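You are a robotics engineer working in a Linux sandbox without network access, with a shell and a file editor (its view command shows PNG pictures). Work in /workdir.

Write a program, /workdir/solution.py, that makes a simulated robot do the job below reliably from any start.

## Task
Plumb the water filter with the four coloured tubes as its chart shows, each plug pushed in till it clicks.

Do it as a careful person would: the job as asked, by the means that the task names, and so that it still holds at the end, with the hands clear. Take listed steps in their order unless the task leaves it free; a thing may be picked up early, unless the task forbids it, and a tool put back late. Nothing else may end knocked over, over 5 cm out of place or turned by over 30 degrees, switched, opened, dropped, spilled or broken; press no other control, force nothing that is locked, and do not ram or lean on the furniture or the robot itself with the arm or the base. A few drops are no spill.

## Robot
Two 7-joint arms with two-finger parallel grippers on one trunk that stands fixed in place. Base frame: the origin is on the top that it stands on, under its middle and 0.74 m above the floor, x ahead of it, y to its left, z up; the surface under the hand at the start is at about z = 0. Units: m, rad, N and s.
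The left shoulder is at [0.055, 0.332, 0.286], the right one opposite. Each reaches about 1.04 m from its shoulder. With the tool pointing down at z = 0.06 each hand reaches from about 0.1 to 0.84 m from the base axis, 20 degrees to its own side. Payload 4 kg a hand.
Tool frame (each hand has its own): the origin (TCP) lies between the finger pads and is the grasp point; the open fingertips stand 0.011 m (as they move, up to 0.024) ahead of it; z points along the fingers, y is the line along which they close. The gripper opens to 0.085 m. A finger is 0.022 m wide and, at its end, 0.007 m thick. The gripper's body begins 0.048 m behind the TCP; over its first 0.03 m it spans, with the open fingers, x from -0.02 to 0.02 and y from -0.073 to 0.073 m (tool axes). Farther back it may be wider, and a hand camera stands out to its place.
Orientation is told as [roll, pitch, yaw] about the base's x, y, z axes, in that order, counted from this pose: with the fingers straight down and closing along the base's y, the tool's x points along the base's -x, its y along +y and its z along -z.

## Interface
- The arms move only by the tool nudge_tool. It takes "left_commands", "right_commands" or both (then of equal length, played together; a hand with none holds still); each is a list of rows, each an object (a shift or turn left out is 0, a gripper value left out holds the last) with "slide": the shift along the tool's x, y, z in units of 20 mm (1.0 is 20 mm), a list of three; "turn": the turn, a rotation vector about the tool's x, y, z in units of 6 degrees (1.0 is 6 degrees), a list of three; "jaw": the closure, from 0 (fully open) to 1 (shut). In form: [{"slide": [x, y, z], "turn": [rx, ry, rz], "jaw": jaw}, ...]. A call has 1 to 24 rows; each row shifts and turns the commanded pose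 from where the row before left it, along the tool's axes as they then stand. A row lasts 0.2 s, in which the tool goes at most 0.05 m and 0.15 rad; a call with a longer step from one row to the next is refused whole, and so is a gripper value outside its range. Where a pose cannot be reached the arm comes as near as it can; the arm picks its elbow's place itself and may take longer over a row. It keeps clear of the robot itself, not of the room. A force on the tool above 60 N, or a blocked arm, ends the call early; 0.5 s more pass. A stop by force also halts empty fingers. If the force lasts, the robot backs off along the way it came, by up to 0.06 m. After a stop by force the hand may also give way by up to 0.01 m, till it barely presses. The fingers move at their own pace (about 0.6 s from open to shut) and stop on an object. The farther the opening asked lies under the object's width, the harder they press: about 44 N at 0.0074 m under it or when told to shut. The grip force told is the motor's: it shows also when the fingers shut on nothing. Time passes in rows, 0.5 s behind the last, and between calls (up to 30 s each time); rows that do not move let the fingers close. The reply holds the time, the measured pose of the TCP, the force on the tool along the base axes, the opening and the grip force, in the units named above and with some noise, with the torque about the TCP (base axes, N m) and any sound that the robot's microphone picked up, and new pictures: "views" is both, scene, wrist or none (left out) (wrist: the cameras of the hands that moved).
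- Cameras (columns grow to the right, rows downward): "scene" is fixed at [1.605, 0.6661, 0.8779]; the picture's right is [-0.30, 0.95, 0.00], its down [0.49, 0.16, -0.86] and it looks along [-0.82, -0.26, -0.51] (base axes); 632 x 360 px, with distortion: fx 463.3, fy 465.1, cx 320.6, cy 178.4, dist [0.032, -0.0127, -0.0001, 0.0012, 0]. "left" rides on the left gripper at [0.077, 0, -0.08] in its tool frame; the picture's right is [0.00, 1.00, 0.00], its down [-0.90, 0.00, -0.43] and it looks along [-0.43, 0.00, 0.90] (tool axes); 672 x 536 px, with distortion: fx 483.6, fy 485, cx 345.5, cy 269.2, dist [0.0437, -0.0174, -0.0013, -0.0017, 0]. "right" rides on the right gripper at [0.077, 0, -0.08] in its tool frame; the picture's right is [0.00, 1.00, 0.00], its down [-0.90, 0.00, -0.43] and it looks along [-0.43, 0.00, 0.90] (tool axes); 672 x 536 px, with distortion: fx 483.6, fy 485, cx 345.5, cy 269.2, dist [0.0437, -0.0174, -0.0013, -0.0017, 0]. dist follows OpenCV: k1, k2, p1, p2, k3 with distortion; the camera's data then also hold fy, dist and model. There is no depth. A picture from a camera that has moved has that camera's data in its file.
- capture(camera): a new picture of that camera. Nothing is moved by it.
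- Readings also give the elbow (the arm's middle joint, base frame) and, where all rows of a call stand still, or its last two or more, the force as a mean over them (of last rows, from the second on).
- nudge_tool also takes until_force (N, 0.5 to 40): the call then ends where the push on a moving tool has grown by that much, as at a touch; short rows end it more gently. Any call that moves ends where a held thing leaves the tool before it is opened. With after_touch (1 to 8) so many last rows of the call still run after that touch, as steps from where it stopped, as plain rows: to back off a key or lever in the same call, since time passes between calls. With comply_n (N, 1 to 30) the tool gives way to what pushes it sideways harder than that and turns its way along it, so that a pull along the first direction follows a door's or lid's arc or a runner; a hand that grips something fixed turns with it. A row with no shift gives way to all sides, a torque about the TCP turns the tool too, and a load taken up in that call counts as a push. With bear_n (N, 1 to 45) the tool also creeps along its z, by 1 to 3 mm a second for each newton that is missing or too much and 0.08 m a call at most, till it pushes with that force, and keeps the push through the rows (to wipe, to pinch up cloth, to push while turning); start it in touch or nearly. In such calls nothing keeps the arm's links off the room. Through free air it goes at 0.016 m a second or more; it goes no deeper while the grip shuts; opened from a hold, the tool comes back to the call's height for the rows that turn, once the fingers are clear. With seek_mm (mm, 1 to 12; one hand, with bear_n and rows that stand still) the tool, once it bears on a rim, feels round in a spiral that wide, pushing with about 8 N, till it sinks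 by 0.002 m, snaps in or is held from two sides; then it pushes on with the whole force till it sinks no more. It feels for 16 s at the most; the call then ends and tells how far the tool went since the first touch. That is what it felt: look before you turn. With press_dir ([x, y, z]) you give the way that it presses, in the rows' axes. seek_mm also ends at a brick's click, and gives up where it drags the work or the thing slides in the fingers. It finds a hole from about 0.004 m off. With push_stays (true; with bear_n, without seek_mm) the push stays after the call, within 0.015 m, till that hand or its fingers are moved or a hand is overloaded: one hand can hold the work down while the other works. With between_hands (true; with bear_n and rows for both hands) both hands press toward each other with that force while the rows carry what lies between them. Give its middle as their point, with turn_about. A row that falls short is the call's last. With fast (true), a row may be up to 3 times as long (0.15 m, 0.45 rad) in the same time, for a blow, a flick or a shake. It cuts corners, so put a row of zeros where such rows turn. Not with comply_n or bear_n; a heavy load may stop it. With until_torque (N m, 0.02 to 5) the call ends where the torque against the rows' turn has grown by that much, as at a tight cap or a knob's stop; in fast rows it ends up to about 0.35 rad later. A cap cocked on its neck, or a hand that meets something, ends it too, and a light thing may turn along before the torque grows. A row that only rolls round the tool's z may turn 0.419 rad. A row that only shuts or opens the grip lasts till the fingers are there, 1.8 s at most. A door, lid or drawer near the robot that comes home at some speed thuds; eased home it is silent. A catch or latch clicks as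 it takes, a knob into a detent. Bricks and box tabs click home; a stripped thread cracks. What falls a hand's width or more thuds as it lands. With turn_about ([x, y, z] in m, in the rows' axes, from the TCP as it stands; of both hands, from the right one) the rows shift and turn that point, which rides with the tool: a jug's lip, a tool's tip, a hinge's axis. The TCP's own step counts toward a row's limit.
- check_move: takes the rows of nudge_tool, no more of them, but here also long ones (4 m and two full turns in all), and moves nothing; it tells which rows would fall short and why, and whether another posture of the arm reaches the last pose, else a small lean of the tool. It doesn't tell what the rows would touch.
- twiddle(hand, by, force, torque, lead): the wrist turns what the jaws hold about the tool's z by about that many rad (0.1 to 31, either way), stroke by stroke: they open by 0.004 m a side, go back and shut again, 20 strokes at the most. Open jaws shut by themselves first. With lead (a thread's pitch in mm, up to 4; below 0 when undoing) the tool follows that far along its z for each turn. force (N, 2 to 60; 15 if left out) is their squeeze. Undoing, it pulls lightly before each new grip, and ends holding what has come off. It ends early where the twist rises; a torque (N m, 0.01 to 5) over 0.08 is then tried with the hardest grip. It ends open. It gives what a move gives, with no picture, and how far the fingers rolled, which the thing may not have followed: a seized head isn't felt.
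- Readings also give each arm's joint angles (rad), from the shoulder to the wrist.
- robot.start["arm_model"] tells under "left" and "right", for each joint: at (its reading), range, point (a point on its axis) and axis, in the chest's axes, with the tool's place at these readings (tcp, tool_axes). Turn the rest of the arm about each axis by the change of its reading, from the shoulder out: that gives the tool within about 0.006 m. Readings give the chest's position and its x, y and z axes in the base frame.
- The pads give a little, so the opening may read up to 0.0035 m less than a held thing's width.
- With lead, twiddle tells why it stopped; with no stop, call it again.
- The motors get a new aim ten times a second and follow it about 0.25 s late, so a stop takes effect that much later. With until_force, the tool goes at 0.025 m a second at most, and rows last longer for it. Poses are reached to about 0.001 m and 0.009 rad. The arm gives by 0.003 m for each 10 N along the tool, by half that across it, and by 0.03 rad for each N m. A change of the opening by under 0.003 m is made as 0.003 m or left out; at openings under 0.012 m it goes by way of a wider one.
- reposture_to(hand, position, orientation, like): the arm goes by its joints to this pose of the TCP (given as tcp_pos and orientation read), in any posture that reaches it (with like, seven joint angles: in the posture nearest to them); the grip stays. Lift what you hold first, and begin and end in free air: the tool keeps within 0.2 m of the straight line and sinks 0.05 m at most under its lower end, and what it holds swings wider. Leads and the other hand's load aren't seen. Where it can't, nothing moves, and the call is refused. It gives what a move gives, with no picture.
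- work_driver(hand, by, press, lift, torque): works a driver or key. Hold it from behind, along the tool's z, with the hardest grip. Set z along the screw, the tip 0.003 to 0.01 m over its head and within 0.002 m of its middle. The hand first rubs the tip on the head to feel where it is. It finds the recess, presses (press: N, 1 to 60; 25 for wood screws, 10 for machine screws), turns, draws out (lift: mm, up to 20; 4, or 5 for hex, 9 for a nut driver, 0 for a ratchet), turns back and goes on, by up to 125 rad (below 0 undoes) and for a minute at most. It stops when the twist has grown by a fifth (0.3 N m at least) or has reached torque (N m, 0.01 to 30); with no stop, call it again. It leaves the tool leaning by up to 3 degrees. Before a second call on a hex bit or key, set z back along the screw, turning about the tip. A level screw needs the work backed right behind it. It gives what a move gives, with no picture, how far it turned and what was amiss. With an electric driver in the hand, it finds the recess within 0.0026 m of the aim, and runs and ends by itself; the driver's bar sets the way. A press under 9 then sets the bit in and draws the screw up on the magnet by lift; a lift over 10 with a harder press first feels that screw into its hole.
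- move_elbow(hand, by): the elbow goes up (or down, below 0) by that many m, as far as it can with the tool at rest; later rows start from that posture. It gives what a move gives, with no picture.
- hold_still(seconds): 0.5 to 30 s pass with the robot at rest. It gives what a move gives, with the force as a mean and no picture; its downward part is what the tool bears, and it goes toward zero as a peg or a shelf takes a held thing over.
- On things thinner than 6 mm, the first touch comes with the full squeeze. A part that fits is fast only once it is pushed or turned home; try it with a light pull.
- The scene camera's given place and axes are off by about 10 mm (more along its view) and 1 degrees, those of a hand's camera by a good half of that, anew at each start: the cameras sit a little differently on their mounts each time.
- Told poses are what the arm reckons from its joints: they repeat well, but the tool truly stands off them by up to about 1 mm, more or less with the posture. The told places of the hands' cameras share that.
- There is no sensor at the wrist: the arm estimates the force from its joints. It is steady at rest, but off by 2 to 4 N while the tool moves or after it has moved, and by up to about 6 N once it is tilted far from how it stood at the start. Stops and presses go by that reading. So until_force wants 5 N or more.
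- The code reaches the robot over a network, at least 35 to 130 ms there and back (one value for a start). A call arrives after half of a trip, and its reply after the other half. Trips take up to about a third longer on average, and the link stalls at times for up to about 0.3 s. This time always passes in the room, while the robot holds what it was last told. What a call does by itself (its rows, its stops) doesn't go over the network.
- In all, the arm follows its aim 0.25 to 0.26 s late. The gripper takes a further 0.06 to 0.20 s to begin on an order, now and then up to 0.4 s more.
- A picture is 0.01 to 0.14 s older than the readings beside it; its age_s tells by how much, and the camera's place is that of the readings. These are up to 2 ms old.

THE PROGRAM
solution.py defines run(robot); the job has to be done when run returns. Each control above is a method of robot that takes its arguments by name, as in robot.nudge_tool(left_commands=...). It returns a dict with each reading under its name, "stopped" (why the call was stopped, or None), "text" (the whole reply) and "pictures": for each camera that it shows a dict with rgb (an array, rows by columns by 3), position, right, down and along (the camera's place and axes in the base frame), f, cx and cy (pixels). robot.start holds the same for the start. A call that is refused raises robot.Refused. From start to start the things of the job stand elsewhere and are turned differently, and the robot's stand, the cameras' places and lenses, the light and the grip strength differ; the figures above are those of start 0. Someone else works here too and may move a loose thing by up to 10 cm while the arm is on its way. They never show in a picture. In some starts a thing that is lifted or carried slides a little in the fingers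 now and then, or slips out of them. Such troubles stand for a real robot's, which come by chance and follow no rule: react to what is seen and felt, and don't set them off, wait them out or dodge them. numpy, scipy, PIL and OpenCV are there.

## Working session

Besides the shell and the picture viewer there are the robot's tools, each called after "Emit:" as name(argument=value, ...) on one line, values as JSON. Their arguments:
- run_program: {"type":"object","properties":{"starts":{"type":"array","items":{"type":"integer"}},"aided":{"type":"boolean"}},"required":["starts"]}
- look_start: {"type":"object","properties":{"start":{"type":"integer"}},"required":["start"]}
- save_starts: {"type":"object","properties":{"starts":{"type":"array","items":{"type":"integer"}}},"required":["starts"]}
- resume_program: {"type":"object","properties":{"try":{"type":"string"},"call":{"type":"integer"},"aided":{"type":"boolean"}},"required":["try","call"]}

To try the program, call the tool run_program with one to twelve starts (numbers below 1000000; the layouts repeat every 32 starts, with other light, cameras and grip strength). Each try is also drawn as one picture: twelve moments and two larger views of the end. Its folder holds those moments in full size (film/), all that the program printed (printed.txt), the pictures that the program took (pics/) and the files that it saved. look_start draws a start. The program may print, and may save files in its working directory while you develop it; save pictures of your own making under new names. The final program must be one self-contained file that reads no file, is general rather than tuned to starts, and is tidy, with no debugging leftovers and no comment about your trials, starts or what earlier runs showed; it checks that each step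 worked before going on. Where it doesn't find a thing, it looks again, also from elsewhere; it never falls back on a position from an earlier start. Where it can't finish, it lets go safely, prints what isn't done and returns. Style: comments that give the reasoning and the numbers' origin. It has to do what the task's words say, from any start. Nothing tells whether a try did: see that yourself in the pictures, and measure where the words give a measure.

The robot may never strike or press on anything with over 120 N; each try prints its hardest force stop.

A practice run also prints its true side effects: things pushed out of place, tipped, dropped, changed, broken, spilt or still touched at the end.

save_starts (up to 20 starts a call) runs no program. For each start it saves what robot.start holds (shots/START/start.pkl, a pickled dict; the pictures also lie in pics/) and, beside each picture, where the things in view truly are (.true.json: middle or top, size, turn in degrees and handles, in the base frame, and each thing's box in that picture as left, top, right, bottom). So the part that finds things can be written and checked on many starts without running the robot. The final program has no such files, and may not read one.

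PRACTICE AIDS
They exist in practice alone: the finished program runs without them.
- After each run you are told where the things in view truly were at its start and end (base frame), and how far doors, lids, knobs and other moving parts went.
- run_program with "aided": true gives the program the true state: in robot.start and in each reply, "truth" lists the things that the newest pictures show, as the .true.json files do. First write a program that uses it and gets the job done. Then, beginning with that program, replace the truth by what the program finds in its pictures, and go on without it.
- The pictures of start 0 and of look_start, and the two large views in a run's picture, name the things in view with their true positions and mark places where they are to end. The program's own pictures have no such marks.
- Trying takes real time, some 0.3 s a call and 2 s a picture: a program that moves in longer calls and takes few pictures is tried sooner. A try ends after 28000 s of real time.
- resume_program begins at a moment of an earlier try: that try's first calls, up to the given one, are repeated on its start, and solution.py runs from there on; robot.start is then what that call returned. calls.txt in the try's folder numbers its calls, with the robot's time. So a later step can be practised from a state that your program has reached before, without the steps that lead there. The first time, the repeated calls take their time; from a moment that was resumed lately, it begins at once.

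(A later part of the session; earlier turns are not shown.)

```bash
cd /workdir && cat src/d_*.py src/e_*.py
```

```text
# ---------------------------------------------------------------- plugs in pictures

# A plug along its axis, from the middle of its eight-sided body: (from, to, radius there, radius there).
BODY = (-0.012, 0.012, 0.00866, 0.00866)
COLLAR = (-0.020, -0.012, 0.005, 0.006)
TUBE_END = (-0.028, -0.020, 0.003, 0.003)
TIP, STEM_RADIUS = 0.029, 0.00315       # the white stem
LYING = 0.008                           # the axis' height on the table: half the body's 16 mm across flats
FACING = turn(np.pi * Z)                # the axes of a plug that points at the face
TABLE = np.mgrid[0.01:0.27:0.005, -0.28:0.34:0.005, 0:1].reshape(3, -1).T


def ramp(values, low, high):
    return np.clip((values - low) / (high - low), 0, 1)


def tint_maps(view):
    """How surely each pixel shows each tube's colour, and how surely white; NaN behind the fingers.
    Log colour ratios are taken against the table's, which cancels light and cast; each ramp is
    centred half way from the table to its colour."""
    image = log_colour(view.rgb, 0.8)
    image[view.blind > 0] = np.nan
    table = view.sample(image, TABLE)
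    image -= np.nanmedian(table if np.isfinite(table).sum() > 100 else image.reshape(-1, 3), axis=0)
    redder, less_blue = image[..., 0] - image[..., 1], image[..., 1] - image[..., 2]
    colours = np.dstack([ramp(redder, 0.2, 0.5),
                         ramp(less_blue - 1.5 * redder + 0.3 * image.mean(axis=2), 0.25, 0.55) * ramp(redder, -0.42, -0.25),
                         ramp(-redder, 0.25, 0.5) * ramp(less_blue - redder, 0.15, 0.45),
                         ramp(-less_blue, 0.45, 0.7)])
    return colours, ramp(-redder - less_blue, 0.2, 0.35) * (1 - colours.max(axis=2))


def own_and_others(view, colour):
    """Where a tube's colour shows, and where other tubes do, which may hide it."""
    colours = view.tints[0]
    return np.ascontiguousarray(colours[..., colour]), np.delete(colours, colour, axis=2).max(axis=2)


def mean_seen(samples):
    """The mean over the views (the first axis) that see each place."""
    return np.nansum(samples, axis=0) / np.maximum(np.isfinite(samples).sum(axis=0), 1)


class Plug:
    """A plug: the number of its colour, the middle of its body, and axes with x toward its tip."""

    def __init__(self, colour, middle, axes, match=0.0):
        self.colour, self.middle, self.axes, self.match = colour, middle, axes, match

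    def at(self, local):
        return self.middle + np.asarray(local) @ self.axes.T

    @property
    def yaw(self):
        """The hand's yaw that goes with the plug; nought when it points at the face."""
        return np.arctan2(-self.axes[1, 0], -self.axes[0, 0])


def axes_along(way):
    """Axes with x along a way and y level."""
    across = unit(np.cross(Z, way))
    return np.c_[unit(way), across, np.cross(unit(way), across)]


def spots(along, across):
    return np.array([(a, side * b, 0) for a in along for b in across for side in (1, -1)]) / 1000


def match_plugs(views, colour, places):
    """The level plugs of a colour that show at some places, best match first. A plug is a wide patch
    of colour with its tube behind it and its stem ahead; what another tube hides counts half."""
    headings = np.array([turn(a * Z) for a in np.radians(np.arange(0, 360, 7.5))])
    own, others = zip(*[own_and_others(view, colour) for view in views])
    shown = [a + 0.5 * b for a, b in zip(own, others)]
    stem = [view.tints[1] + 0.5 * b for view, b in zip(views, others)]

    def share(images, pattern):
        points = places[:, None, None] + pattern @ headings.transpose(0, 2, 1)
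        return mean_seen([view.sample(image, points) for view, image in zip(views, images)]).mean(axis=-1)

    beside = np.vstack([spots((18, 23), (0, 5)), spots((-20, -26), (8,)), spots((-8, 8), (12,))])
    match = (0.4 * share(shown, spots((-10, -5, 0, 5, 10), (2, 6.5))) + 0.25 * share(shown, spots((-16, -22, -28), (1,)))
             + 0.35 * share(stem, spots((19, 22, 25), (1,))) - 0.5 * share(own, beside))
    # One view alone tells no height; then the table is the likeliest.
    match -= 0.5 * np.abs(places[:, 2:] - LYING)
    found = []
    while match.size and match.max() > 0.55:
        place, heading = np.unravel_index(match.argmax(), match.shape)
        found.append(Plug(colour, places[place], headings[heading], match.max()))
        match[np.linalg.norm((places - places[place]) * (1, 1, 0.5), axis=1) < 0.015] = 0
    return found


def outside(view, plug, part, pixels):
    """By how many pixels these lie outside the outline of a part of a plug."""
    angles = (np.arange(8) + 0.5) * np.pi / 4 if part is BODY else np.arange(16) * np.pi / 8
    corners = np.vstack([np.c_[np.full(len(angles), end), radius * np.cos(angles), radius * np.sin(angles)]
                         for end, radius in zip(part[:2], part[2:])])
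    sides = ConvexHull(view.project(plug.at(corners)), qhull_options="QJ").equations
    return (pixels @ sides[:, :2].T + sides[:, 2]).max(axis=1)


def outline_band(view, plug, soft):
    """The pixels round a plug's outline, on a grid of 0.6 mm: how much of its colour each shows, how
    far it counts, and the blur in pixels. soft is that blur in mm."""
    scale = view.focal[0] / np.linalg.norm(plug.middle - view.position) / 1000
    blur = soft * scale + 1
    pixels = view.project(plug.middle) + scale * np.mgrid[-30:30:0.6, -30:30:0.6].reshape(2, -1).T
    edge = np.minimum(outside(view, plug, BODY, pixels), outside(view, plug, COLLAR, pixels))
    # Where the tube leaves the plug its course is unknown, so only a short piece of it counts.
    onward = outside(view, plug, (-0.05, -0.03, 0.005, 0.004), pixels)
    pixels = pixels[(np.abs(edge) < 2 * blur + scale) & ((onward > 0) | (edge < 0))]
    own, others = own_and_others(view, plug.colour)
    seen = read_pixels(cv2.GaussianBlur(np.nan_to_num(own), (0, 0), blur / 2.5), pixels)
    return pixels, np.nan_to_num(seen), np.nan_to_num(1 - read_pixels(others, pixels)), blur


def fit_plug(views, guess, shift, spin):
    """Lays the plug's outline over its colour in some views. shift (m) and spin (rad) are how far it may
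    be from the guess along and about the guess's axes. A seventh number widens the outline by some
    pixels, as colours bleed. The match is the share of the outline that fits in the worst view."""
    def placed(numbers):
        return Plug(guess.colour, guess.at(numbers[:3] * shift), guess.axes @ turn(numbers[3:6] * spin))

    def misfits(numbers):
        plug = placed(numbers)
        for view, (pixels, seen, weight, blur) in zip(views, bands):
            edge = np.min([outside(view, plug, part, pixels) for part in (BODY, COLLAR, TUBE_END)], axis=0)
            yield weight * (ramp(0.5 * numbers[6] - edge, -blur, blur) - seen)

    def errors(numbers):
        # Neighbouring pixels err together: the 0.6 makes a whole outline count as four edges good to 0.3 mm.
        misfit = np.concatenate(list(misfits(numbers)))
        return np.r_[0.6 * misfit / (1 + (misfit / 0.4) ** 2) ** 0.25, numbers]

    numbers = np.zeros(7)
    for soft in (1.5, 0.4):
        bands = [outline_band(view, placed(numbers), soft) for view in views]
        numbers = least_squares(errors, numbers, ftol=1e-3, max_nfev=20).x
    plug = placed(numbers)
    plug.match = min((np.mean(np.abs(misfit[band[2] > 0.5]) < 0.4) for misfit, band in zip(misfits(numbers), bands)
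                      if np.sum(band[2] > 0.5) > 300), default=0.0)
    return plug


def plug_edges():
    """Short pieces (both ends) of a plug's edges that show from behind and above, between the fingers."""
    def corner(along, radius, degrees):
        return np.array([along, radius * np.cos(np.radians(degrees)), radius * np.sin(np.radians(degrees))])

    back, front, radius = BODY[:3]
    edges = [(corner(front, radius, a), corner(front, radius, a + 45)) for a in (22.5, 67.5, 112.5)]
    edges += [(corner(back, radius, a), corner(back, radius, a + 45)) for a in (22.5, 67.5, 112.5, 202.5, 292.5)]
    edges += [(corner(back, radius, a), corner(front, radius, a)) for a in (67.5, 112.5)]
    edges += [(corner(TIP, STEM_RADIUS, a), corner(TIP, STEM_RADIUS, a + 30)) for a in (45, 75, 105)]
    return np.array([(a + share * (b - a), a + (share + 0.01) * (b - a))
                     for a, b in edges for share in np.arange(0.15, 0.9, 0.14)])


def fit_edges(view, guess, shift, spin):
    """Like fit_plug, for a plug in the hand: the fingers hide its outline there, but its facets show.
    A shrinking random search lays their edges on steps of colour; the match is the mean step."""
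    image = log_colour(view.rgb, 0.9)
    pieces = plug_edges()
    along = np.diff(view.project(guess.at(pieces)), axis=1)[:, 0]
    across = 1.3 * along[:, ::-1] * (1, -1) / np.linalg.norm(along, axis=1, keepdims=True)
    random, best = np.random.default_rng(0), np.zeros(6)
    for spread, count in ((1.0, 4000), (0.4, 1200), (0.15, 600), (0.06, 300)):
        trials = np.vstack([best, best + spread * random.normal(size=(count, 6))])
        turned = pieces[:, 0] @ Rotation.from_rotvec(trials[:, 3:] * spin).as_matrix().transpose(0, 2, 1)
        pixels = view.project(guess.at(turned + trials[:, None, :3] * shift))
        steps = np.linalg.norm(read_pixels(image, pixels + across) - read_pixels(image, pixels - across), axis=2)
        scores = np.sqrt(np.nan_to_num(steps)).mean(axis=1) - 0.004 * (trials ** 2).sum(axis=1)
        best = trials[scores.argmax()]
    return Plug(guess.colour, guess.at(best[:3] * shift), guess.axes @ turn(best[3:] * spin), scores.max())


# ---------------------------------------------------------------- the tubes in space

CELL = np.array([0.0015, 0.0015, 0.003])
HOME = 0.0105                           # how far before the face the middle of a plug is once it has clicked


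def plug_at_socket(colour, socket, out=0.0):
    return Plug(colour, SOCKETS[socket] + (HOME + out) * X, FACING)


class Scene:
    """The tubes before the face as a cloud of coloured points: of a grid over the table, those points
    stay that show a tube in every view that sees them, and mostly the same one."""

    def __init__(self, views):
        self.views = []
        self.points = np.mgrid[0.002:0.34:CELL[0], -0.40:0.36:CELL[1], 0.002:0.066:CELL[2]].reshape(3, -1).T
        self.add(*views)

    def add(self, *views):
        for view in views:
            self.views.append(view)
            self.points = self.points[~(view.sample(view.tints[0].max(axis=2), self.points) < 0.5)]
        seen = np.array([view.sample(view.tints[0], self.points) for view in self.views])
        shares = mean_seen(seen)
        # What only one view sees is taken to lie on the table; else things beside the filter would show here.
        kept = (shares.max(axis=1) > 0.55) & ((np.isfinite(seen[..., 0]).sum(axis=0) > 1) | (self.points[:, 2] < 0.015))
        self.points, self.colours = self.points[kept], shares[kept].argmax(axis=1)

    def cloud(self, colour):
        return cKDTree(self.points[self.colours == colour])

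    def shows_in(self, socket, colour):
        """Whether a plug of this colour shows in a socket, however deep."""
        body = SOCKETS[socket] + spots((14, 17, 20), (2, 5))
        return mean_seen([view.sample(view.tints[0], body)[:, colour] for view in self.views]).mean() > 0.6

    def rough_plugs(self, colour, plugged):
        """The plugs of a colour but for those in some sockets, best match first. A plug's body fills
        a ball of 8 mm, which a tube does by half at most."""
        cloud = self.cloud(colour)
        filled = cloud.query_ball_point(cloud.data, 0.008, return_length=True) * CELL.prod() / (4.19 * 0.008 ** 3)
        places = cloud.data[(filled > 0.6) & (cloud.data[:, 2] < 0.055)]
        for socket in plugged:
            places = places[np.linalg.norm((places - SOCKETS[socket]) * (0.6, 1, 0.7), axis=1) > 0.025]
        return match_plugs(self.views, colour, places[::len(places) // 1500 + 1])

    def views_of(self, plug):
        """The two views nearest to a plug among those that show it."""
        shown = [view for view in self.views if np.isfinite(view.sample(view.tints[1], plug.at(spots((-20, 12), (8,))))).all()]
        return sorted(shown, key=lambda view: np.linalg.norm(view.position - plug.middle))[:2]

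    def trace(self, plug):
        """Places on a plug's tube, 6 mm apart and told like plugs, as far as it can be followed. Where
        another tube hides it, it is taken to go straight on."""
        cloud = self.cloud(plug.colour)
        path, way, hidden = [plug.at(COLLAR[0] * X)], -plug.axes[:, 0], 0
        while hidden < 5 and len(path) < 70:
            ahead = path[-1] + 0.006 * way
            near = cloud.data[cloud.query_ball_point(ahead, 0.007)]
            hidden = hidden + 1 if len(near) < 8 else 0
            if not hidden:
                off = near.mean(axis=0) - ahead
                ahead += off - (off @ way) * way
            way = unit(way + unit(ahead - path[-1]) * (1, 1, 0.5))
            path.append(ahead)
        path = path[:len(path) - hidden]
        return [Plug(plug.colour, here, axes_along(before - after)) for before, here, after in zip(path, path[2:], path[4:])]
# ---------------------------------------------------------------- the arm

class Trouble(Exception):
    """A step that could not be done."""


# What the arm keeps off, as boxes (low corner, high corner) in the filter's frame.
OBSTACLES = np.array([
    [(-0.10, -0.25, 0.0), (0.0, 0.25, 0.08)],           # the block with the sockets
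    [(-0.105, -0.22, 0.0), (-0.088, 0.22, 0.505)],      # the chart's board
    [(-0.09, -0.23, 0.0), (-0.010, 0.16, 0.225)],       # canisters and supply nipple
    [(-0.09, 0.20, 0.0), (0.008, 0.23, 0.24)],          # the spout, which juts out over the face
    [(-2.0, -2.0, -1.0), (2.0, 2.0, 0.0)],              # the table
    [(-2.0, -2.0, 0.0), (-0.45, 2.0, 2.0)],             # the wall behind
    [(-2.0, -2.0, 0.81), (-0.22, 2.0, 2.0)],            # the shelf on it
])
# The hand as balls (x, y, z, radius) in the tool's axes: wrist, its sensor pod, palm, knuckles, camera.
HAND_BALLS = np.array([(0, 0, -0.31, 0.065), (0, 0, -0.26, 0.055), (0, 0, -0.21, 0.052), (0, 0, -0.17, 0.05),
                       (0.06, 0.025, -0.17, 0.035), (0.06, -0.025, -0.17, 0.035), (0, 0, -0.135, 0.042),
                       (0, 0, -0.105, 0.04), (0, 0.05, -0.07, 0.022), (0, -0.05, -0.07, 0.022),
                       (0.083, 0, -0.09, 0.032)])
TOOL_DOWN = np.diag([-1.0, 1.0, -1.0])    # the tool's axes at the orientation (0, 0, 0)
FULL_OPENING = 0.085
FINGERTIP = 0.024                         # how far the nearly shut fingers reach past the TCP
COMFORT = 0.02                            # room beyond which a posture is good enough


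def hand_axes(tilt=0.0, roll=0.0, yaw=0.0):
    """Tool axes in the filter's frame, from degrees. At nought the fingers point down and close along
    the face, with the camera away from it. tilt leans the wrist away from the face, roll leans it to
    the left, and yaw turns all that about the vertical."""
    return turn(np.radians(yaw) * Z) @ turn(np.radians(roll) * X) @ turn(np.radians(tilt) * Y) @ np.diag([1.0, -1, -1])


def free_room(centres, radii):
    """The least room between some balls and the obstacles."""
    outside = np.maximum(np.maximum(OBSTACLES[:, 0] - centres[:, None], centres[:, None] - OBSTACLES[:, 1]), 0)
    return (np.linalg.norm(outside, axis=2).min(axis=1) - radii).min()


def cover_fingers(view, pose, width):
    """Marks the fingers in a hand's view: wedges 22 mm wide, which draw back by 13 mm as they open."""
    tip = FINGERTIP - 0.013 * (width / FULL_OPENING) ** 2 + 0.001
    for side in (1, -1):
        wedge = [(x, side * (width / 2 + y), z) for x in (-0.012, 0.012)
                 for y, z in ((-0.0007, tip), (0.011, tip), (-0.0007, -0.04), (0.04, -0.04))]
        view.cover(pose[0] + wedge @ pose[1].T)


class Arm:
    """One arm. Poses are (position, axes) in its frame, which is the filter's once that is known."""

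    def __init__(self, robot, side):
        self.robot, self.side = robot, side
        self.reading = robot.start
        self.model = robot.start["arm_model"][side]
        self.limits = np.array(self.model["range"])
        self.limits[3, 0] = 0.3           # a nearly straight elbow cannot follow the rows
        self.mount = np.zeros(6)
        self.doubt = 0.0                  # by how much the filter may stand elsewhere
        self.wrist_middle = 0.0           # the last joint stays within half a turn of this, so as to wind up no tube
        self.heard = []
        self.holding = False
        self.set_frame(Frame())

    def set_frame(self, frame):
        self.frame = frame
        chest, chest_axes = np.array(self.robot.start["chest position"]), np.array(self.robot.start["chest axes"])
        self.joint_points = frame.from_base(np.array(self.model["point"]) @ chest_axes + chest)
        self.joint_axes = np.array([unit(a) for a in self.model["axis"]]) @ chest_axes @ frame.axes
        self.rest_position = frame.from_base(np.array(self.model["tcp"]) @ chest_axes + chest)
        self.rest_axes = turn(turn_vector((np.array(self.model["tool_axes"]) @ chest_axes @ frame.axes).T))
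        self.aim = self.pose              # the commanded pose, from which the next rows count

    # ---- readings

    @property
    def pose(self):
        axes = Rotation.from_euler("xyz", self.reading[self.side + "_orientation"]).as_matrix() @ TOOL_DOWN
        return self.frame.from_base(self.reading[self.side + "_tcp_pos"]), self.frame.axes.T @ axes

    @property
    def joints(self):
        return np.array(self.reading[self.side + "_joint angles"])

    @property
    def force(self):
        told = self.reading.get(self.side + "_mean force", self.reading[self.side + "_contact_force"])
        return np.array(told) @ self.frame.axes

    @property
    def width(self):
        return self.reading[self.side + "_width"]

    def call(self, control, **arguments):
        """Calls one of the robot's moves and takes in its reply. Gives why it was stopped or refused, or None."""
        try:
            self.reading = control(**arguments)
        except self.robot.Refused as refusal:
            return str(refusal)
        self.heard += [line for line in self.reading["text"].splitlines() if line.startswith("heard")]
        return self.reading["stopped"]

    def look(self):
        view = View(self.robot.capture(camera=self.side)["pictures"][self.side], self.frame, self.mount)
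        cover_fingers(view, self.pose, self.width)
        return view

    # ---- the model

    def chain(self, joints):
        """The tool's pose and each joint's point and axis at these joint angles."""
        rotation, shift = np.eye(3), np.zeros(3)
        points, axes = np.empty((7, 3)), np.empty((7, 3))
        for i, (point, axis) in enumerate(zip(self.joint_points, self.joint_axes)):
            points[i], axes[i] = rotation @ point + shift, rotation @ axis
            rotation = rotation @ turn(axis * (joints[i] - self.model["at"][i]))
            shift = points[i] - rotation @ point
        return (rotation @ self.rest_position + shift, rotation @ self.rest_axes), points, axes

    def room(self, joints):
        """The least room to an obstacle or (4 rad counting as 1 m) to a joint's limit. The links are
        46 mm in radius and the joints' housings stand out farther; the rest is a margin."""
        (position, axes), points, _ = self.chain(joints)
        along = np.linspace(0, 1, 9)[:, None]
        shoulder, elbow, wrist = points[[1, 3, 5]]
        centres = np.vstack([shoulder + along * (elbow - shoulder), elbow + along * (wrist - elbow),
                             position + HAND_BALLS[:, :3] @ axes.T])
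        radii = np.r_[np.full(8, 0.066), 0.08, np.full(9, 0.062), HAND_BALLS[:, 3]]
        return min(free_room(centres, radii) - self.doubt, (np.minimum(joints - self.limits[:, 0], self.limits[:, 1] - joints).min() - 0.03) / 4)

    @property
    def floor(self):
        """The least room that a move must leave: none, or a little less than the arm has if that is under none."""
        return min(0.0, self.room(self.joints) - 0.002)

    def solve(self, joints, pose, rounds=2):
        """Steps to a pose with the least joint motion, as the robot's rows take them. Also gives
        what is left of the way and the direction in which the joints can move with the tool at rest."""
        for _ in range(rounds):
            (position, axes), points, hinges = self.chain(joints)
            error = np.r_[pose[0] - position, cv2.Rodrigues(pose[1] @ axes.T)[0].ravel()]
            left, sizes, right = np.linalg.svd(np.r_[np.cross(hinges, position - points).T, hinges.T])
            step = right[:6].T @ (sizes / (sizes ** 2 + 1e-4) * (left.T @ error))
            joints = joints + step * min(1.0, 0.4 / (np.abs(step).max() + 1e-9))
        return joints, np.linalg.norm(error[:3]) + 0.2 * np.linalg.norm(error[3:]), right[6]

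    def rehearse(self, joints, poses):
        """The least room on straight ways through the poses."""
        least = np.inf
        for pose in poses:
            for part in between(self.chain(joints)[0], pose, 0.025, 0.1):
                joints, miss, _ = self.solve(joints, part)
                least = min(least, self.room(joints), 0.05 - 10 * miss)
        return least

    def swings(self, joints):
        """The postures that the elbow can swing to with the tool at rest, each with how far that is."""
        pose, floor = self.chain(joints)[0], min(0.0, self.room(joints))
        found = [(0.0, joints)]
        for sign in (1, -1):
            posture, heading = joints, sign * self.solve(joints, pose, 1)[2]
            for far in np.arange(1, 21) * 0.15:
                posture, _, free = self.solve(posture + 0.15 * heading, pose)
                heading = free * np.sign(free @ heading)
                if self.room(posture) < floor:
                    break
                found.append((far, posture))
        return found

    def may_reach(self, pose):
        """A quick test of a pose: the hand is free, and the links (0.421 and 0.314 long) span to the wrist."""
        balls = pose[0] + HAND_BALLS[:, :3] @ pose[1].T
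        return 0.245 < np.linalg.norm(balls[0] - self.joint_points[1]) < 0.725 and free_room(balls, HAND_BALLS[:, 3]) > 0

    def posture_for(self, pose):
        """The roomiest posture at a pose and its room; below nought, the pose is out of the question.
        The search starts from the elbow up or out, over the line from the shoulder to the wrist."""
        if not self.may_reach(pose):
            return None, -1.0
        reach = pose[0] + pose[1] @ HAND_BALLS[0, :3] - self.joint_points[1]
        up = self.joint_axes[0, 2]
        heading = np.arctan2(*(self.frame.axes @ reach)[1::-1])
        best = None, -1.0
        for out in (0.0, 0.7, -0.7, 1.3, -1.3):
            seed = np.array([up * (heading - 0.6 * out), 0.6 + 0.3 * out ** 2, up * -1.2 * out, 1.5, 0, 1.0, self.wrist_middle])
            seed[6] += turn_vector(pose[1] @ self.chain(seed)[0][1].T) @ self.chain(seed)[2][6]
            joints, miss, _ = self.solve(seed, pose, 14)
            room = self.room(joints) if miss < 0.002 else -1.0
            if room > best[1]:
                best = joints, room
            if room > COMFORT:
                return best
        if best[0] is not None:
            best = max(((posture, self.room(posture)) for _, posture in self.swings(best[0])), key=lambda b: b[1])
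        return best

    def room_at(self, *poses):
        return min(self.posture_for(pose)[1] for pose in poses)

    # ---- moving

    def play(self, rows, **options):
        """Plays rows. Gives why they were stopped, or None."""
        for first in range(0, len(rows), 24):
            stopped = self.call(self.robot.nudge_tool, **{self.side + "_commands": rows[first:first + 24]}, **options)
            if stopped:
                self.aim = self.pose
                return stopped
        return None

    def rows_to(self, pose, step=0.03):
        """The rows that take the commanded pose straight to a pose, at step metres a row."""
        rows = []
        for part in between(self.aim, pose, step, min(0.12, 8 * step)):
            position, axes = self.aim
            rows.append({"slide": (axes.T @ (part[0] - position) / 0.02).tolist(),
                         "turn": (turn_vector(axes.T @ part[1]) / np.radians(6)).tolist()})
            self.aim = part
        return rows

    def slide(self, pose, step=0.03, rest=0, **options):
        return self.play(self.rows_to(pose, step) + [{}] * rest, **options)

    def reposture(self, joints, pose=None):
        """Goes to these joint angles, with the tool exactly at a pose if one is given."""
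        pose = pose or self.chain(joints)[0]
        orientation = Rotation.from_matrix(self.frame.axes @ pose[1] @ TOOL_DOWN).as_euler("xyz")
        stopped = self.call(self.robot.reposture_to, hand=self.side, position=self.frame.to_base(pose[0]).tolist(),
                            orientation=orientation.tolist(), like=joints.tolist())
        self.aim = self.pose if stopped else pose
        if stopped:
            raise Trouble(stopped)

    def blend(self, goal, through=()):
        """Postures that blend the joints over to a goal while the TCP keeps to straight lines through
        some places. They lie close together, which leaves the robot no other way."""
        start = self.joints
        places = np.array([self.chain(start)[0][0], *through, self.chain(goal)[0][0]])
        lengths = np.cumsum(np.r_[0, np.linalg.norm(np.diff(places, axis=0), axis=1) + 1e-6])
        count = int(max(np.abs(goal - start).max() / 0.6, lengths[-1] / 0.08)) + 1
        return [self.bend_to(start + (goal - start) * way / lengths[-1], np.array([np.interp(way, lengths, p) for p in places.T]))
                for way in np.union1d(np.linspace(0, lengths[-1], count + 1), lengths)[1:]]

    def change_posture(self, pose):
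        """Goes to a pose by the joints, into the posture that suits it best; tells whether there was room."""
        goal, room = self.posture_for(pose)
        postures = self.blend(goal) if room > 0 else []
        if not postures or min(self.room(joints) for joints in postures) < self.floor - 0.008:
            return False
        for joints in postures[:-1]:
            self.reposture(joints)
        self.reposture(goal, pose)
        return True

    def bend_to(self, joints, place):
        """The nearest posture with the TCP at a place and the hand as upright as it was, or as
        nearly so as the limits of the joints allow."""
        axes = self.chain(joints)[0][1]
        for _ in range(12):
            joints = np.clip(self.solve(joints, (place, axes))[0], *(self.limits + (0.06, -0.06)).T)
            axes = self.chain(joints)[0][1]
        return joints

    def prepare(self, poses):
        """Swings the elbow as little as gives room on the way through the poses; tells that room."""
        room = self.rehearse(self.joints, poses)
        if room >= COMFORT:
            return room
        tried = [(self.rehearse(posture, poses), far, posture) for far, posture in self.swings(self.joints)]
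        room, far, posture = max(tried, key=lambda t: min(t[0], 1.5 * COMFORT) - 0.005 * t[1])
        if far > 0 and room > 0:
            start, pose = self.joints, self.aim
            # The joints move in proportion, so short swings keep the tool in its place.
            try:
                for share in np.linspace(0, 1, int(far / 0.5) + 2)[1:]:
                    self.reposture(self.solve(start + share * (posture - start), self.chain(start)[0], 4)[0], pose)
            except Trouble:
                return self.rehearse(self.joints, poses)
        return room

    def move(self, pose, then=(), step=0.03, **options):
        """A straight move through free air, in a posture that also suits the poses that follow."""
        if self.prepare([pose, *then]) < self.floor and (not then or self.prepare([pose]) < self.floor):
            if not self.change_posture(pose):
                raise Trouble("no clear way for the arm")
        for _ in range(3):
            stopped = self.slide(pose, step, **options)
            if stopped and (self.holding or "left the tool" not in stopped):
                raise Trouble(stopped)
            # The arm scatters round its aim by half a millimetre; what is more is an error of the aim.
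            off = np.linalg.norm(self.pose[0] - pose[0]) + 0.1 * np.linalg.norm(turn_vector(self.pose[1] @ pose[1].T))
            self.aim = between(self.aim, self.pose, count=2)[0] if off < 0.003 else self.pose
            if off < 0.003:
                return
        raise Trouble("the arm does not reach its pose")

    def open_to(self, width):
        self.play([{"jaw": float(1 - width / FULL_OPENING)}])


def between(start, end, step=1.0, angle=1.0, count=None):
    """Evenly spaced poses after start, up to and with end."""
    shift, spin = end[0] - start[0], turn_vector(end[1] @ start[1].T)
    count = count or int(max(np.linalg.norm(shift) / step, np.linalg.norm(spin) / angle)) + 1
    return [(start[0] + shift * k / count, turn(spin * k / count) @ start[1]) for k in range(1, count + 1)]
```

```bash
cd /workdir && cat src/f_*.py src/h_*.py src/z_try.py
```

```text
# ---------------------------------------------------------------- getting ready

def hand_pose(x, y, z, tilt=0.0, roll=0.0, yaw=0.0):
    return np.array([x, y, z]), hand_axes(tilt, roll, yaw)


# Poses from which the hand camera sees the face, from far to near and from different sides, so that
# an error of its mount cannot pass for a shift of the filter.
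OVERVIEW = hand_pose(0.14, -0.15, 0.33, 20, 0, -25)
FACE_VIEWS = [hand_pose(0.12, -0.06, 0.19, 20, 0, -35), hand_pose(0.10, 0.04, 0.17, 10, 10, 30),
              hand_pose(0.09, 0.09, 0.09, 20, 15, 0), hand_pose(0.11, -0.03, 0.09, 35, 0, -15),
              hand_pose(0.09, -0.12, 0.09, 15, 0, 10)]
CHART_VIEWS = [hand_pose(0.13, -0.20, 0.43, 63, 0, -35), hand_pose(0.10, -0.15, 0.41, 62, 0, -30),
               hand_pose(0.12, -0.25, 0.43, 60, 0, -45)]


def find_filter(robot):
    """Both arms, set to the filter's rough frame. If it does not show, the hands may be hiding it:
    they rise and draw in toward their shoulders bit by bit, and all cameras look again."""
    arms = [Arm(robot, side) for side in ("left", "right")]
    for _ in range(4):
        for camera in ("scene", "left", "right"):
            frame = locate_filter(robot.capture(camera=camera)["pictures"][camera])
            if frame is not None:
                for arm in arms:
                    arm.set_frame(frame)
                return arms
        for arm in arms:
            inward = unit((arm.joint_points[1] - arm.aim[0]) * (1, 1, 0))
            arm.slide((arm.aim[0] + 0.04 * inward + 0.01 * Z, arm.aim[1]), 0.005, until_force=7)
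    raise Trouble("the filter does not show")


def get_ready(arms):
    """Takes the arm that is nearer to the sockets to the overview, and the other one out of its way."""
    for arm in arms:
        arm.doubt = 0.03
    arm, idle = sorted(arms, key=lambda a: np.linalg.norm(a.joint_points[1] - 0.1 * X))
    if idle.pose[0][0] > -0.05:
        ahead = idle.frame.axes @ (idle.pose[0] - idle.joint_points[1])
        for _ in range(2):
            idle.reposture(idle.joints - np.eye(7)[0] * np.arctan2(ahead[1], ahead[0]) * idle.joint_axes[0, 2] / 2)
    posture, room = arm.posture_for(OVERVIEW)
    if room < 0:
        raise Trouble("the filter is out of reach")
    x, y, z = arm.pose[0]
    if x < 0 and y > -0.295:
        # A finger may be behind the board: lift the tips over its top, but no more, for the shelf.
        while z < 0.534:
            z = min(z + 0.04, 0.535)
            arm.reposture(arm.bend_to(arm.joints, np.array([x, y, z])))
    for joints in arm.blend(posture, [np.array([max(x, 0.09), min(y - 0.02, -0.15), z])]):
        arm.reposture(joints)
    arm.wrist_middle = arm.posture_for(hand_pose(0.1, 0.0, 0.1, 20))[0][6]
    return arm


def measure_filter(arm):
    """Sets the arm's frame and its camera's mount from the sockets' rims."""
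    view = View(arm.look().picture)
    place, score = refine_place(view, log_colour(view.rgb, 1.5), np.insert(arm.frame.numbers, 2, 0.0))
    log("overview", place, score)
    if score > 6:
        arm.set_frame(Frame(*place[[0, 1, 3]]))
        arm.doubt = 0.01
    for _ in range(3):
        sightings, miss = [], np.inf
        for pose in FACE_VIEWS:
            with contextlib.suppress(Trouble):
                arm.move(pose)
                view = arm.look()
                rims = find_rims(view, 0.006 if len(sightings) > 1 else 0.02, 0.6)
                log("rims", [r[0] for r in rims])
                if len(rims) > 1:
                    point = arm.pose[0] + 0.008 * arm.pose[1][:, 2]
                    sightings.append((view.picture, rims, arm.frame.to_base(point), finger_column(view, point)))
                    frame, arm.mount, miss = calibrate(sightings, arm.frame)
                    arm.set_frame(frame)
                    log("CAL", *frame.numbers.round(5), *arm.mount.round(5), round(miss, 3))
        # A pixel is 0.3 mm on the face in these views.
        if len(sightings) > 2 and miss < 0.5:
            arm.doubt = 0.0
            return
    raise Trouble("the sockets could not be measured")


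def chart_colours(view):
    """The colour of the line under each of the chart's dots, or None for one that does not show.
    Each line is sought 10 mm to either side, in a strip 12 to 17 mm under its dot."""
    image = log_colour(view.rgb, 0.6)
    strip = np.array([[y * Y - z * Z for z in np.linspace(0.012, 0.017, 6)] for y in np.linspace(-0.01, 0.01, 41)])
    inks = np.array([unit(np.subtract(swatch[2], np.mean(swatch[2]))) for swatch in SWATCHES])
    colours = []
    for dot in DOTS:
        seen = view.sample(image, dot + strip).mean(axis=1)
        likeness = (seen - np.median(seen, axis=0)) @ inks.T
        colours.append(int(likeness.max(axis=0).argmax()) if likeness.max() > 0.2 else None)
    return colours


def read_chart(arm):
    """The colour that belongs in each socket; a reading counts once it gives each tube two ends."""
    for pose in CHART_VIEWS:
        with contextlib.suppress(Trouble):
            arm.move(pose)
            colours = chart_colours(arm.look())
            if all(colours.count(colour) == 2 for colour in range(len(COLOURS))):
                return colours
    raise Trouble("the chart could not be read")


# ---------------------------------------------------------------- the job

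# Overlapping views of the table; they are staggered, so that a tube's height shows whichever way it runs.
SURVEY = [hand_pose(0.12, -0.21, 0.25, -12), hand_pose(0.17, -0.09, 0.25, -12), hand_pose(0.23, -0.05, 0.24, 0, 10),
          hand_pose(0.11, 0.02, 0.25, -12, 12), hand_pose(0.15, 0.13, 0.23, -12, 17)]
# Where those views are moved to when a step has failed, so that what was hidden shows.
ELSEWHERE = np.array([(0, 0, 0), (0.025, -0.03, -0.01), (0, -0.05, 0.02)])
ROUNDS = 48               # six for each plug


def survey(arm, shift):
    arm.open_to(FULL_OPENING)
    views = []
    for position, axes in SURVEY if arm.aim[0][1] < -0.03 else SURVEY[::-1]:
        pose = position + shift, axes
        # A view that the arm cannot get to may be done without.
        with contextlib.suppress(Trouble):
            # With the upper arm bent back over the shoulder, rows would wind up the first joint.
            if arm.joints[1] > 0 or not arm.change_posture(pose):
                arm.move(pose)
            views.append(arm.look())
    if len(views) < 3:
        raise Trouble("the table could not be looked at")
    return Scene(views)


def look_closer(arm, scene, plug, grip):
    """The plug as it shows from over a grip on it. The scene takes that view in."""
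    view = hover(arm, grip)
    places = plug.middle + np.mgrid[-0.008:0.009:0.002, -0.008:0.009:0.002, 0:1].reshape(3, -1).T
    if not any(found.axes[:, 0] @ plug.axes[:, 0] > 0.8 for found in match_plugs([view], plug.colour, places)):
        raise Trouble("the plug has moved")
    plug = fit_plug([view, *scene.views_of(plug)], plug, np.array([0.003, 0.003, 0.003]), np.array([0.05, 0.1, 0.1]))
    if plug.middle[2] < LYING + 0.002 and abs(plug.axes[2, 0]) < 0.08:
        # One that lies flat on the table is told best by the near view alone.
        flat = Plug(plug.colour, np.r_[plug.middle[:2], LYING], axes_along(plug.axes[:, 0] * (1, 1, 0)))
        plug = fit_plug([view], flat, np.array([0.002, 0.002, 0.0002]), np.array([0.05, 0.01, 0.1]))
    log("closer", plug)
    if plug.match < 0.75:
        raise Trouble("the plug has moved")
    scene.add(view)
    return plug


class Tube:
    """One of the four tubes: its two sockets, which of them it is plugged into, and how the work on
    it has gone since its last click."""

    def __init__(self, colour, chart):
        self.colour = colour
        self.sockets = [socket for socket, wanted in enumerate(chart) if wanted == colour]
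        self.plugged = []
        self.rounds = self.setbacks = 0
        # Plugged in, it hovers over the table as half an ellipse, 0.185 deep.
        ends, angles = SOCKET_Y[self.sockets], np.linspace(0, np.pi, 60)
        self.centre, self.radii = np.array([0, ends.mean()]), np.array([0.185, np.ptp(ends) / 2])
        self.loop = self.centre + self.radii * np.c_[np.sin(angles), np.cos(angles)]

    @property
    def done(self):
        return len(self.plugged) == 2

    @property
    def rest(self):
        """Where the loose plug would lie without friction, if the other is in: a tube springs back to a U 0.08 wide."""
        for socket in self.plugged:
            return np.array([0.03, SOCKET_Y[socket] + 0.08 * np.sign(self.centre[1] - SOCKET_Y[socket]), LYING])
        return None

    def weaves(self, plug, socket):
        """Whether a plug would have to be lifted out of this tube's loop to get to a socket."""
        inside = np.linalg.norm((plug.middle[:2] - self.centre) / self.radii) < 1
        return inside and not self.sockets[0] < socket < self.sockets[1]

    def loose_plugs(self, scene):
        """Its loose plugs, from left to right. If none shows, the tube is followed from its plugged
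        end, and its far end is taken for the plug."""
        plugs = []
        for rough in scene.rough_plugs(self.colour, self.plugged)[:4]:
            views = scene.views_of(rough)
            if views and len(plugs + self.plugged) < 2 and all(np.linalg.norm(rough.middle - p.middle) > 0.015 for p in plugs):
                plug = fit_plug(views, rough, np.array([0.003, 0.003, 0.004]), np.array([0.05, 0.1, 0.15]))
                log("  loose", rough, plug)
                if rough.match + plug.match > 1.6 and plug.middle[2] > 0:
                    plugs.append(plug)
        if not plugs and self.plugged:
            ends = scene.trace(plug_at_socket(self.colour, self.plugged[0]))[-1:]
            plugs = [Plug(self.colour, end.middle, end.axes @ FACING) for end in ends]
        return sorted(plugs, key=lambda plug: plug.middle[1])

    def choices(self, scene):
        """The steps that could come next, as (plug, socket, the places that the fingers will have to get at)."""
        plugs = self.loose_plugs(scene)
        if self.plugged:
            return [(plug, socket, [plug.middle[:2]]) for plug in plugs for socket in set(self.sockets) - set(self.plugged)]
        steps = []
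        for end, side in ((0, 1), (-1, -1)) if plugs else ():
            plug, socket = plugs[end], self.sockets[end]
            # The other plug must stay on its own side, or the tube would cross itself. It is dragged
            # along to within 0.21 of the socket.
            apart = side * (plugs[-1 - end].middle[1] - SOCKET_Y[socket])
            if apart > 0.03:
                steps.append((plug, socket, [plug.middle[:2], (0.11, SOCKET_Y[socket] + side * np.clip(apart, 0.08, 0.21))]))
        return steps


def next_step(arm, scene, tubes):
    """The tube, plug and socket to do next. A tube that is half done is finished first, as it sprawls
    over the others, and one that has given much trouble waits. Else the order is taken in which the
    finished loops least hinder the fingers and enclose the fewest loose plugs."""
    done = [tube for tube in tubes if tube.done]
    choices = {tube: steps for tube in tubes if not tube.done and (steps := tube.choices(scene))}
    if not choices:
        raise Trouble("no loose plug shows")

    def hindrance(step, earlier):
        plug, socket, places = step
        return sum(sum(1 - ramp(np.linalg.norm(tube.loop - place, axis=1).min(), 0.02, 0.045) for place in places)
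                   + 1.5 * tube.weaves(plug, socket) for tube in (*done, *earlier))

    def rank(tube, step):
        later = min(sum(min(hindrance(other, (tube, *order[:n])) for other in choices[order[n]]) for n in range(len(order)))
                    for order in itertools.permutations(set(choices) - {tube}))
        gap = best_grip(arm, scene, plug_grips(step[0]))[1]
        far = abs(step[0].middle[1] - SOCKET_Y[step[1]])
        log("  rank", step[0], step[1], "now %.2f later %.2f gap %.1f" % (hindrance(step, ()), later, 1000 * gap))
        return hindrance(step, ()) + later + 1.5 * (1 - ramp(gap, -0.004, 0.001)) - 0.5 * far

    def urgency(tube):
        return tube.rounds // 4, not tube.plugged

    first = min(map(urgency, choices))
    tube, step = min(((tube, step) for tube in choices if urgency(tube) == first for step in choices[tube]), key=lambda c: rank(*c))
    return tube, step[0], step[1]


def fetch(arm, scene, tube, plug, socket, woven):
    """Plugs in a loose plug, or else brings it to where that can be done. Tells whether it clicked."""
    if tube.setbacks < 2 and plug.match > 0:
        grip, gap = best_grip(arm, scene, plug_grips(plug))
        if grip is not None:
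            plug = look_closer(arm, scene, plug, grip)
            grip, gap = best_grip(arm, scene, plug_grips(plug))
        # The cloud is a little fatter than the tubes, so when it takes long a tighter grip is worth a try.
        if grip is not None and gap > -0.0005 * min(tube.rounds, 6):
            log("grip", grip.lean, "sink %.1f gap %.1f" % (1000 * grip.sink, 1000 * gap), "woven" * woven)
            return plug_in(arm, grip, socket, woven)
        log("FREE gap %.1f" % (1000 * gap))
    tube.setbacks = 0
    free_plug(arm, scene, plug, tube.rest, 0.03 + 0.003 * (tube.rounds % 4))
    return False


def plumb(arm, chart, home):
    """Looks at the table and does the next thing, till all plugs are in. home is the set of sockets
    whose plugs are known to be home and still show there."""
    tubes = [Tube(colour, chart) for colour in range(len(COLOURS))]
    troubles, doubted = 0, set()
    for rounds_left in range(ROUNDS, -1, -1):
        tube = None
        try:
            scene = survey(arm, ELSEWHERE[troubles % len(ELSEWHERE)])
            filled = {socket for socket, colour in enumerate(chart) if scene.shows_in(socket, colour)} - doubted
            home &= filled
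            log("=== t", arm.reading["clock"], "filled", filled, "home", home if home != filled else "")
            if len(home) == len(SOCKETS) or not rounds_left:
                return
            for each in tubes:
                each.plugged = sorted(filled.intersection(each.sockets))
            if filled - home:
                socket = min(filled - home, key=lambda s: tubes[chart[s]].rounds)
                # Should it be a loose plug that only lies before the socket, the next round takes it for one.
                tube, doubted = tubes[chart[socket]], {socket}
                clicked = press_home(arm, tube.colour, socket)
                doubted = set()
            else:
                doubted = set()
                tube, plug, socket = next_step(arm, scene, tubes)
                log("next", plug, socket)
                clicked = fetch(arm, scene, tube, plug, socket, any(t.done and t.weaves(plug, socket) for t in tubes))
            troubles = 0
            tube.rounds += 1
            if clicked:
                home.add(socket)
                tube.rounds = tube.setbacks = 0
        except Trouble as trouble:
            log("TROUBLE", trouble)
            troubles += 1
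            if tube:
                tube.rounds += 1
                tube.setbacks += 1
            set_down(arm)


def run(robot):
    chart, home = None, set()
    try:
        arm = get_ready(find_filter(robot))
        measure_filter(arm)
        chart = read_chart(arm)
        plumb(arm, chart, home)
    except Trouble as trouble:
        print(f"Stopped, as {trouble}.")
    if chart is None:
        print("Not done: no tube is plugged in.")
    elif len(home) < len(chart):
        missing = [f"{COLOURS[colour]} in socket {socket + 1}" for socket, colour in enumerate(chart) if socket not in home]
        print("Not done (sockets counted from the left):", ", ".join(missing))
    else:
        print("All eight plugs are home.")


def log(*things):
    def show(t):
        if isinstance(t, Plug):
            return "<%s %.1f %.1f %.1f yaw %.1f pitch %.1f m%.2f>" % (COLOURS[t.colour][0], *(1000 * t.middle), np.degrees(t.yaw), np.degrees(np.arcsin(t.axes[2, 0])), t.match)
        if isinstance(t, np.ndarray):
            return str((t.round(4) if np.abs(t).max() < 0.05 else t.round(2)).tolist())
        return str(t)[:160]
    with open("log.txt", "a") as f:
        f.write(" ".join(show(t) for t in things) + "\n")


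def spy():
    import pickle
    note, look, play, reposture = Arm.call, Arm.look, Arm.play, Arm.reposture
    state = {"n": 0, "what": ""}

    def noting(arm, control, **k):
        out = note(arm, control, **k)
        reply = arm.reading
        state["n"] += 1
        p, A = arm.pose
        log("   .", state["n"], "t%.0f" % reply["clock"], state["what"], "p", (1000 * p).round(1).tolist(), "off", (1000 * (p - arm.aim[0])).round(1).tolist(),
            np.degrees(turn_vector(A @ arm.aim[1].T)).round(1).tolist(), "F", arm.force.round(1).tolist(), "w", arm.width, "q", arm.joints.round(2).tolist(), "room %.3f" % arm.room(arm.joints),
            *[l[:90] for l in reply["text"].splitlines() if l.startswith("heard")], ("STOP " + out[:100]) if out else "")
        return out

    def looking(arm):
        view = look(arm)
        state["n"] += 1
        log("   . %d LOOK" % state["n"])
        pickle.dump(({k: v for k, v in view.picture.items() if k != "rgb"}, arm.frame.numbers, arm.mount, arm.pose, arm.width), open("look%03d.pkl" % state["n"], "wb"))
        return view

    def playing(arm, rows, **o):
        state["what"] = "rows%d%s" % (len(rows), ",".join(o))
        return play(arm, rows, **o)

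    def reposturing(arm, *a):
        state["what"] = "repost"
        return reposture(arm, *a)
    Arm.call, Arm.look, Arm.play, Arm.reposture = noting, looking, playing, reposturing


real_run = run


def run(robot):
    import traceback
    spy()
    try:
        real_run(robot)
    except Exception as e:
        open("log.txt", "a").write(traceback.format_exc())
        print("CRASH", repr(e)[:100])
```

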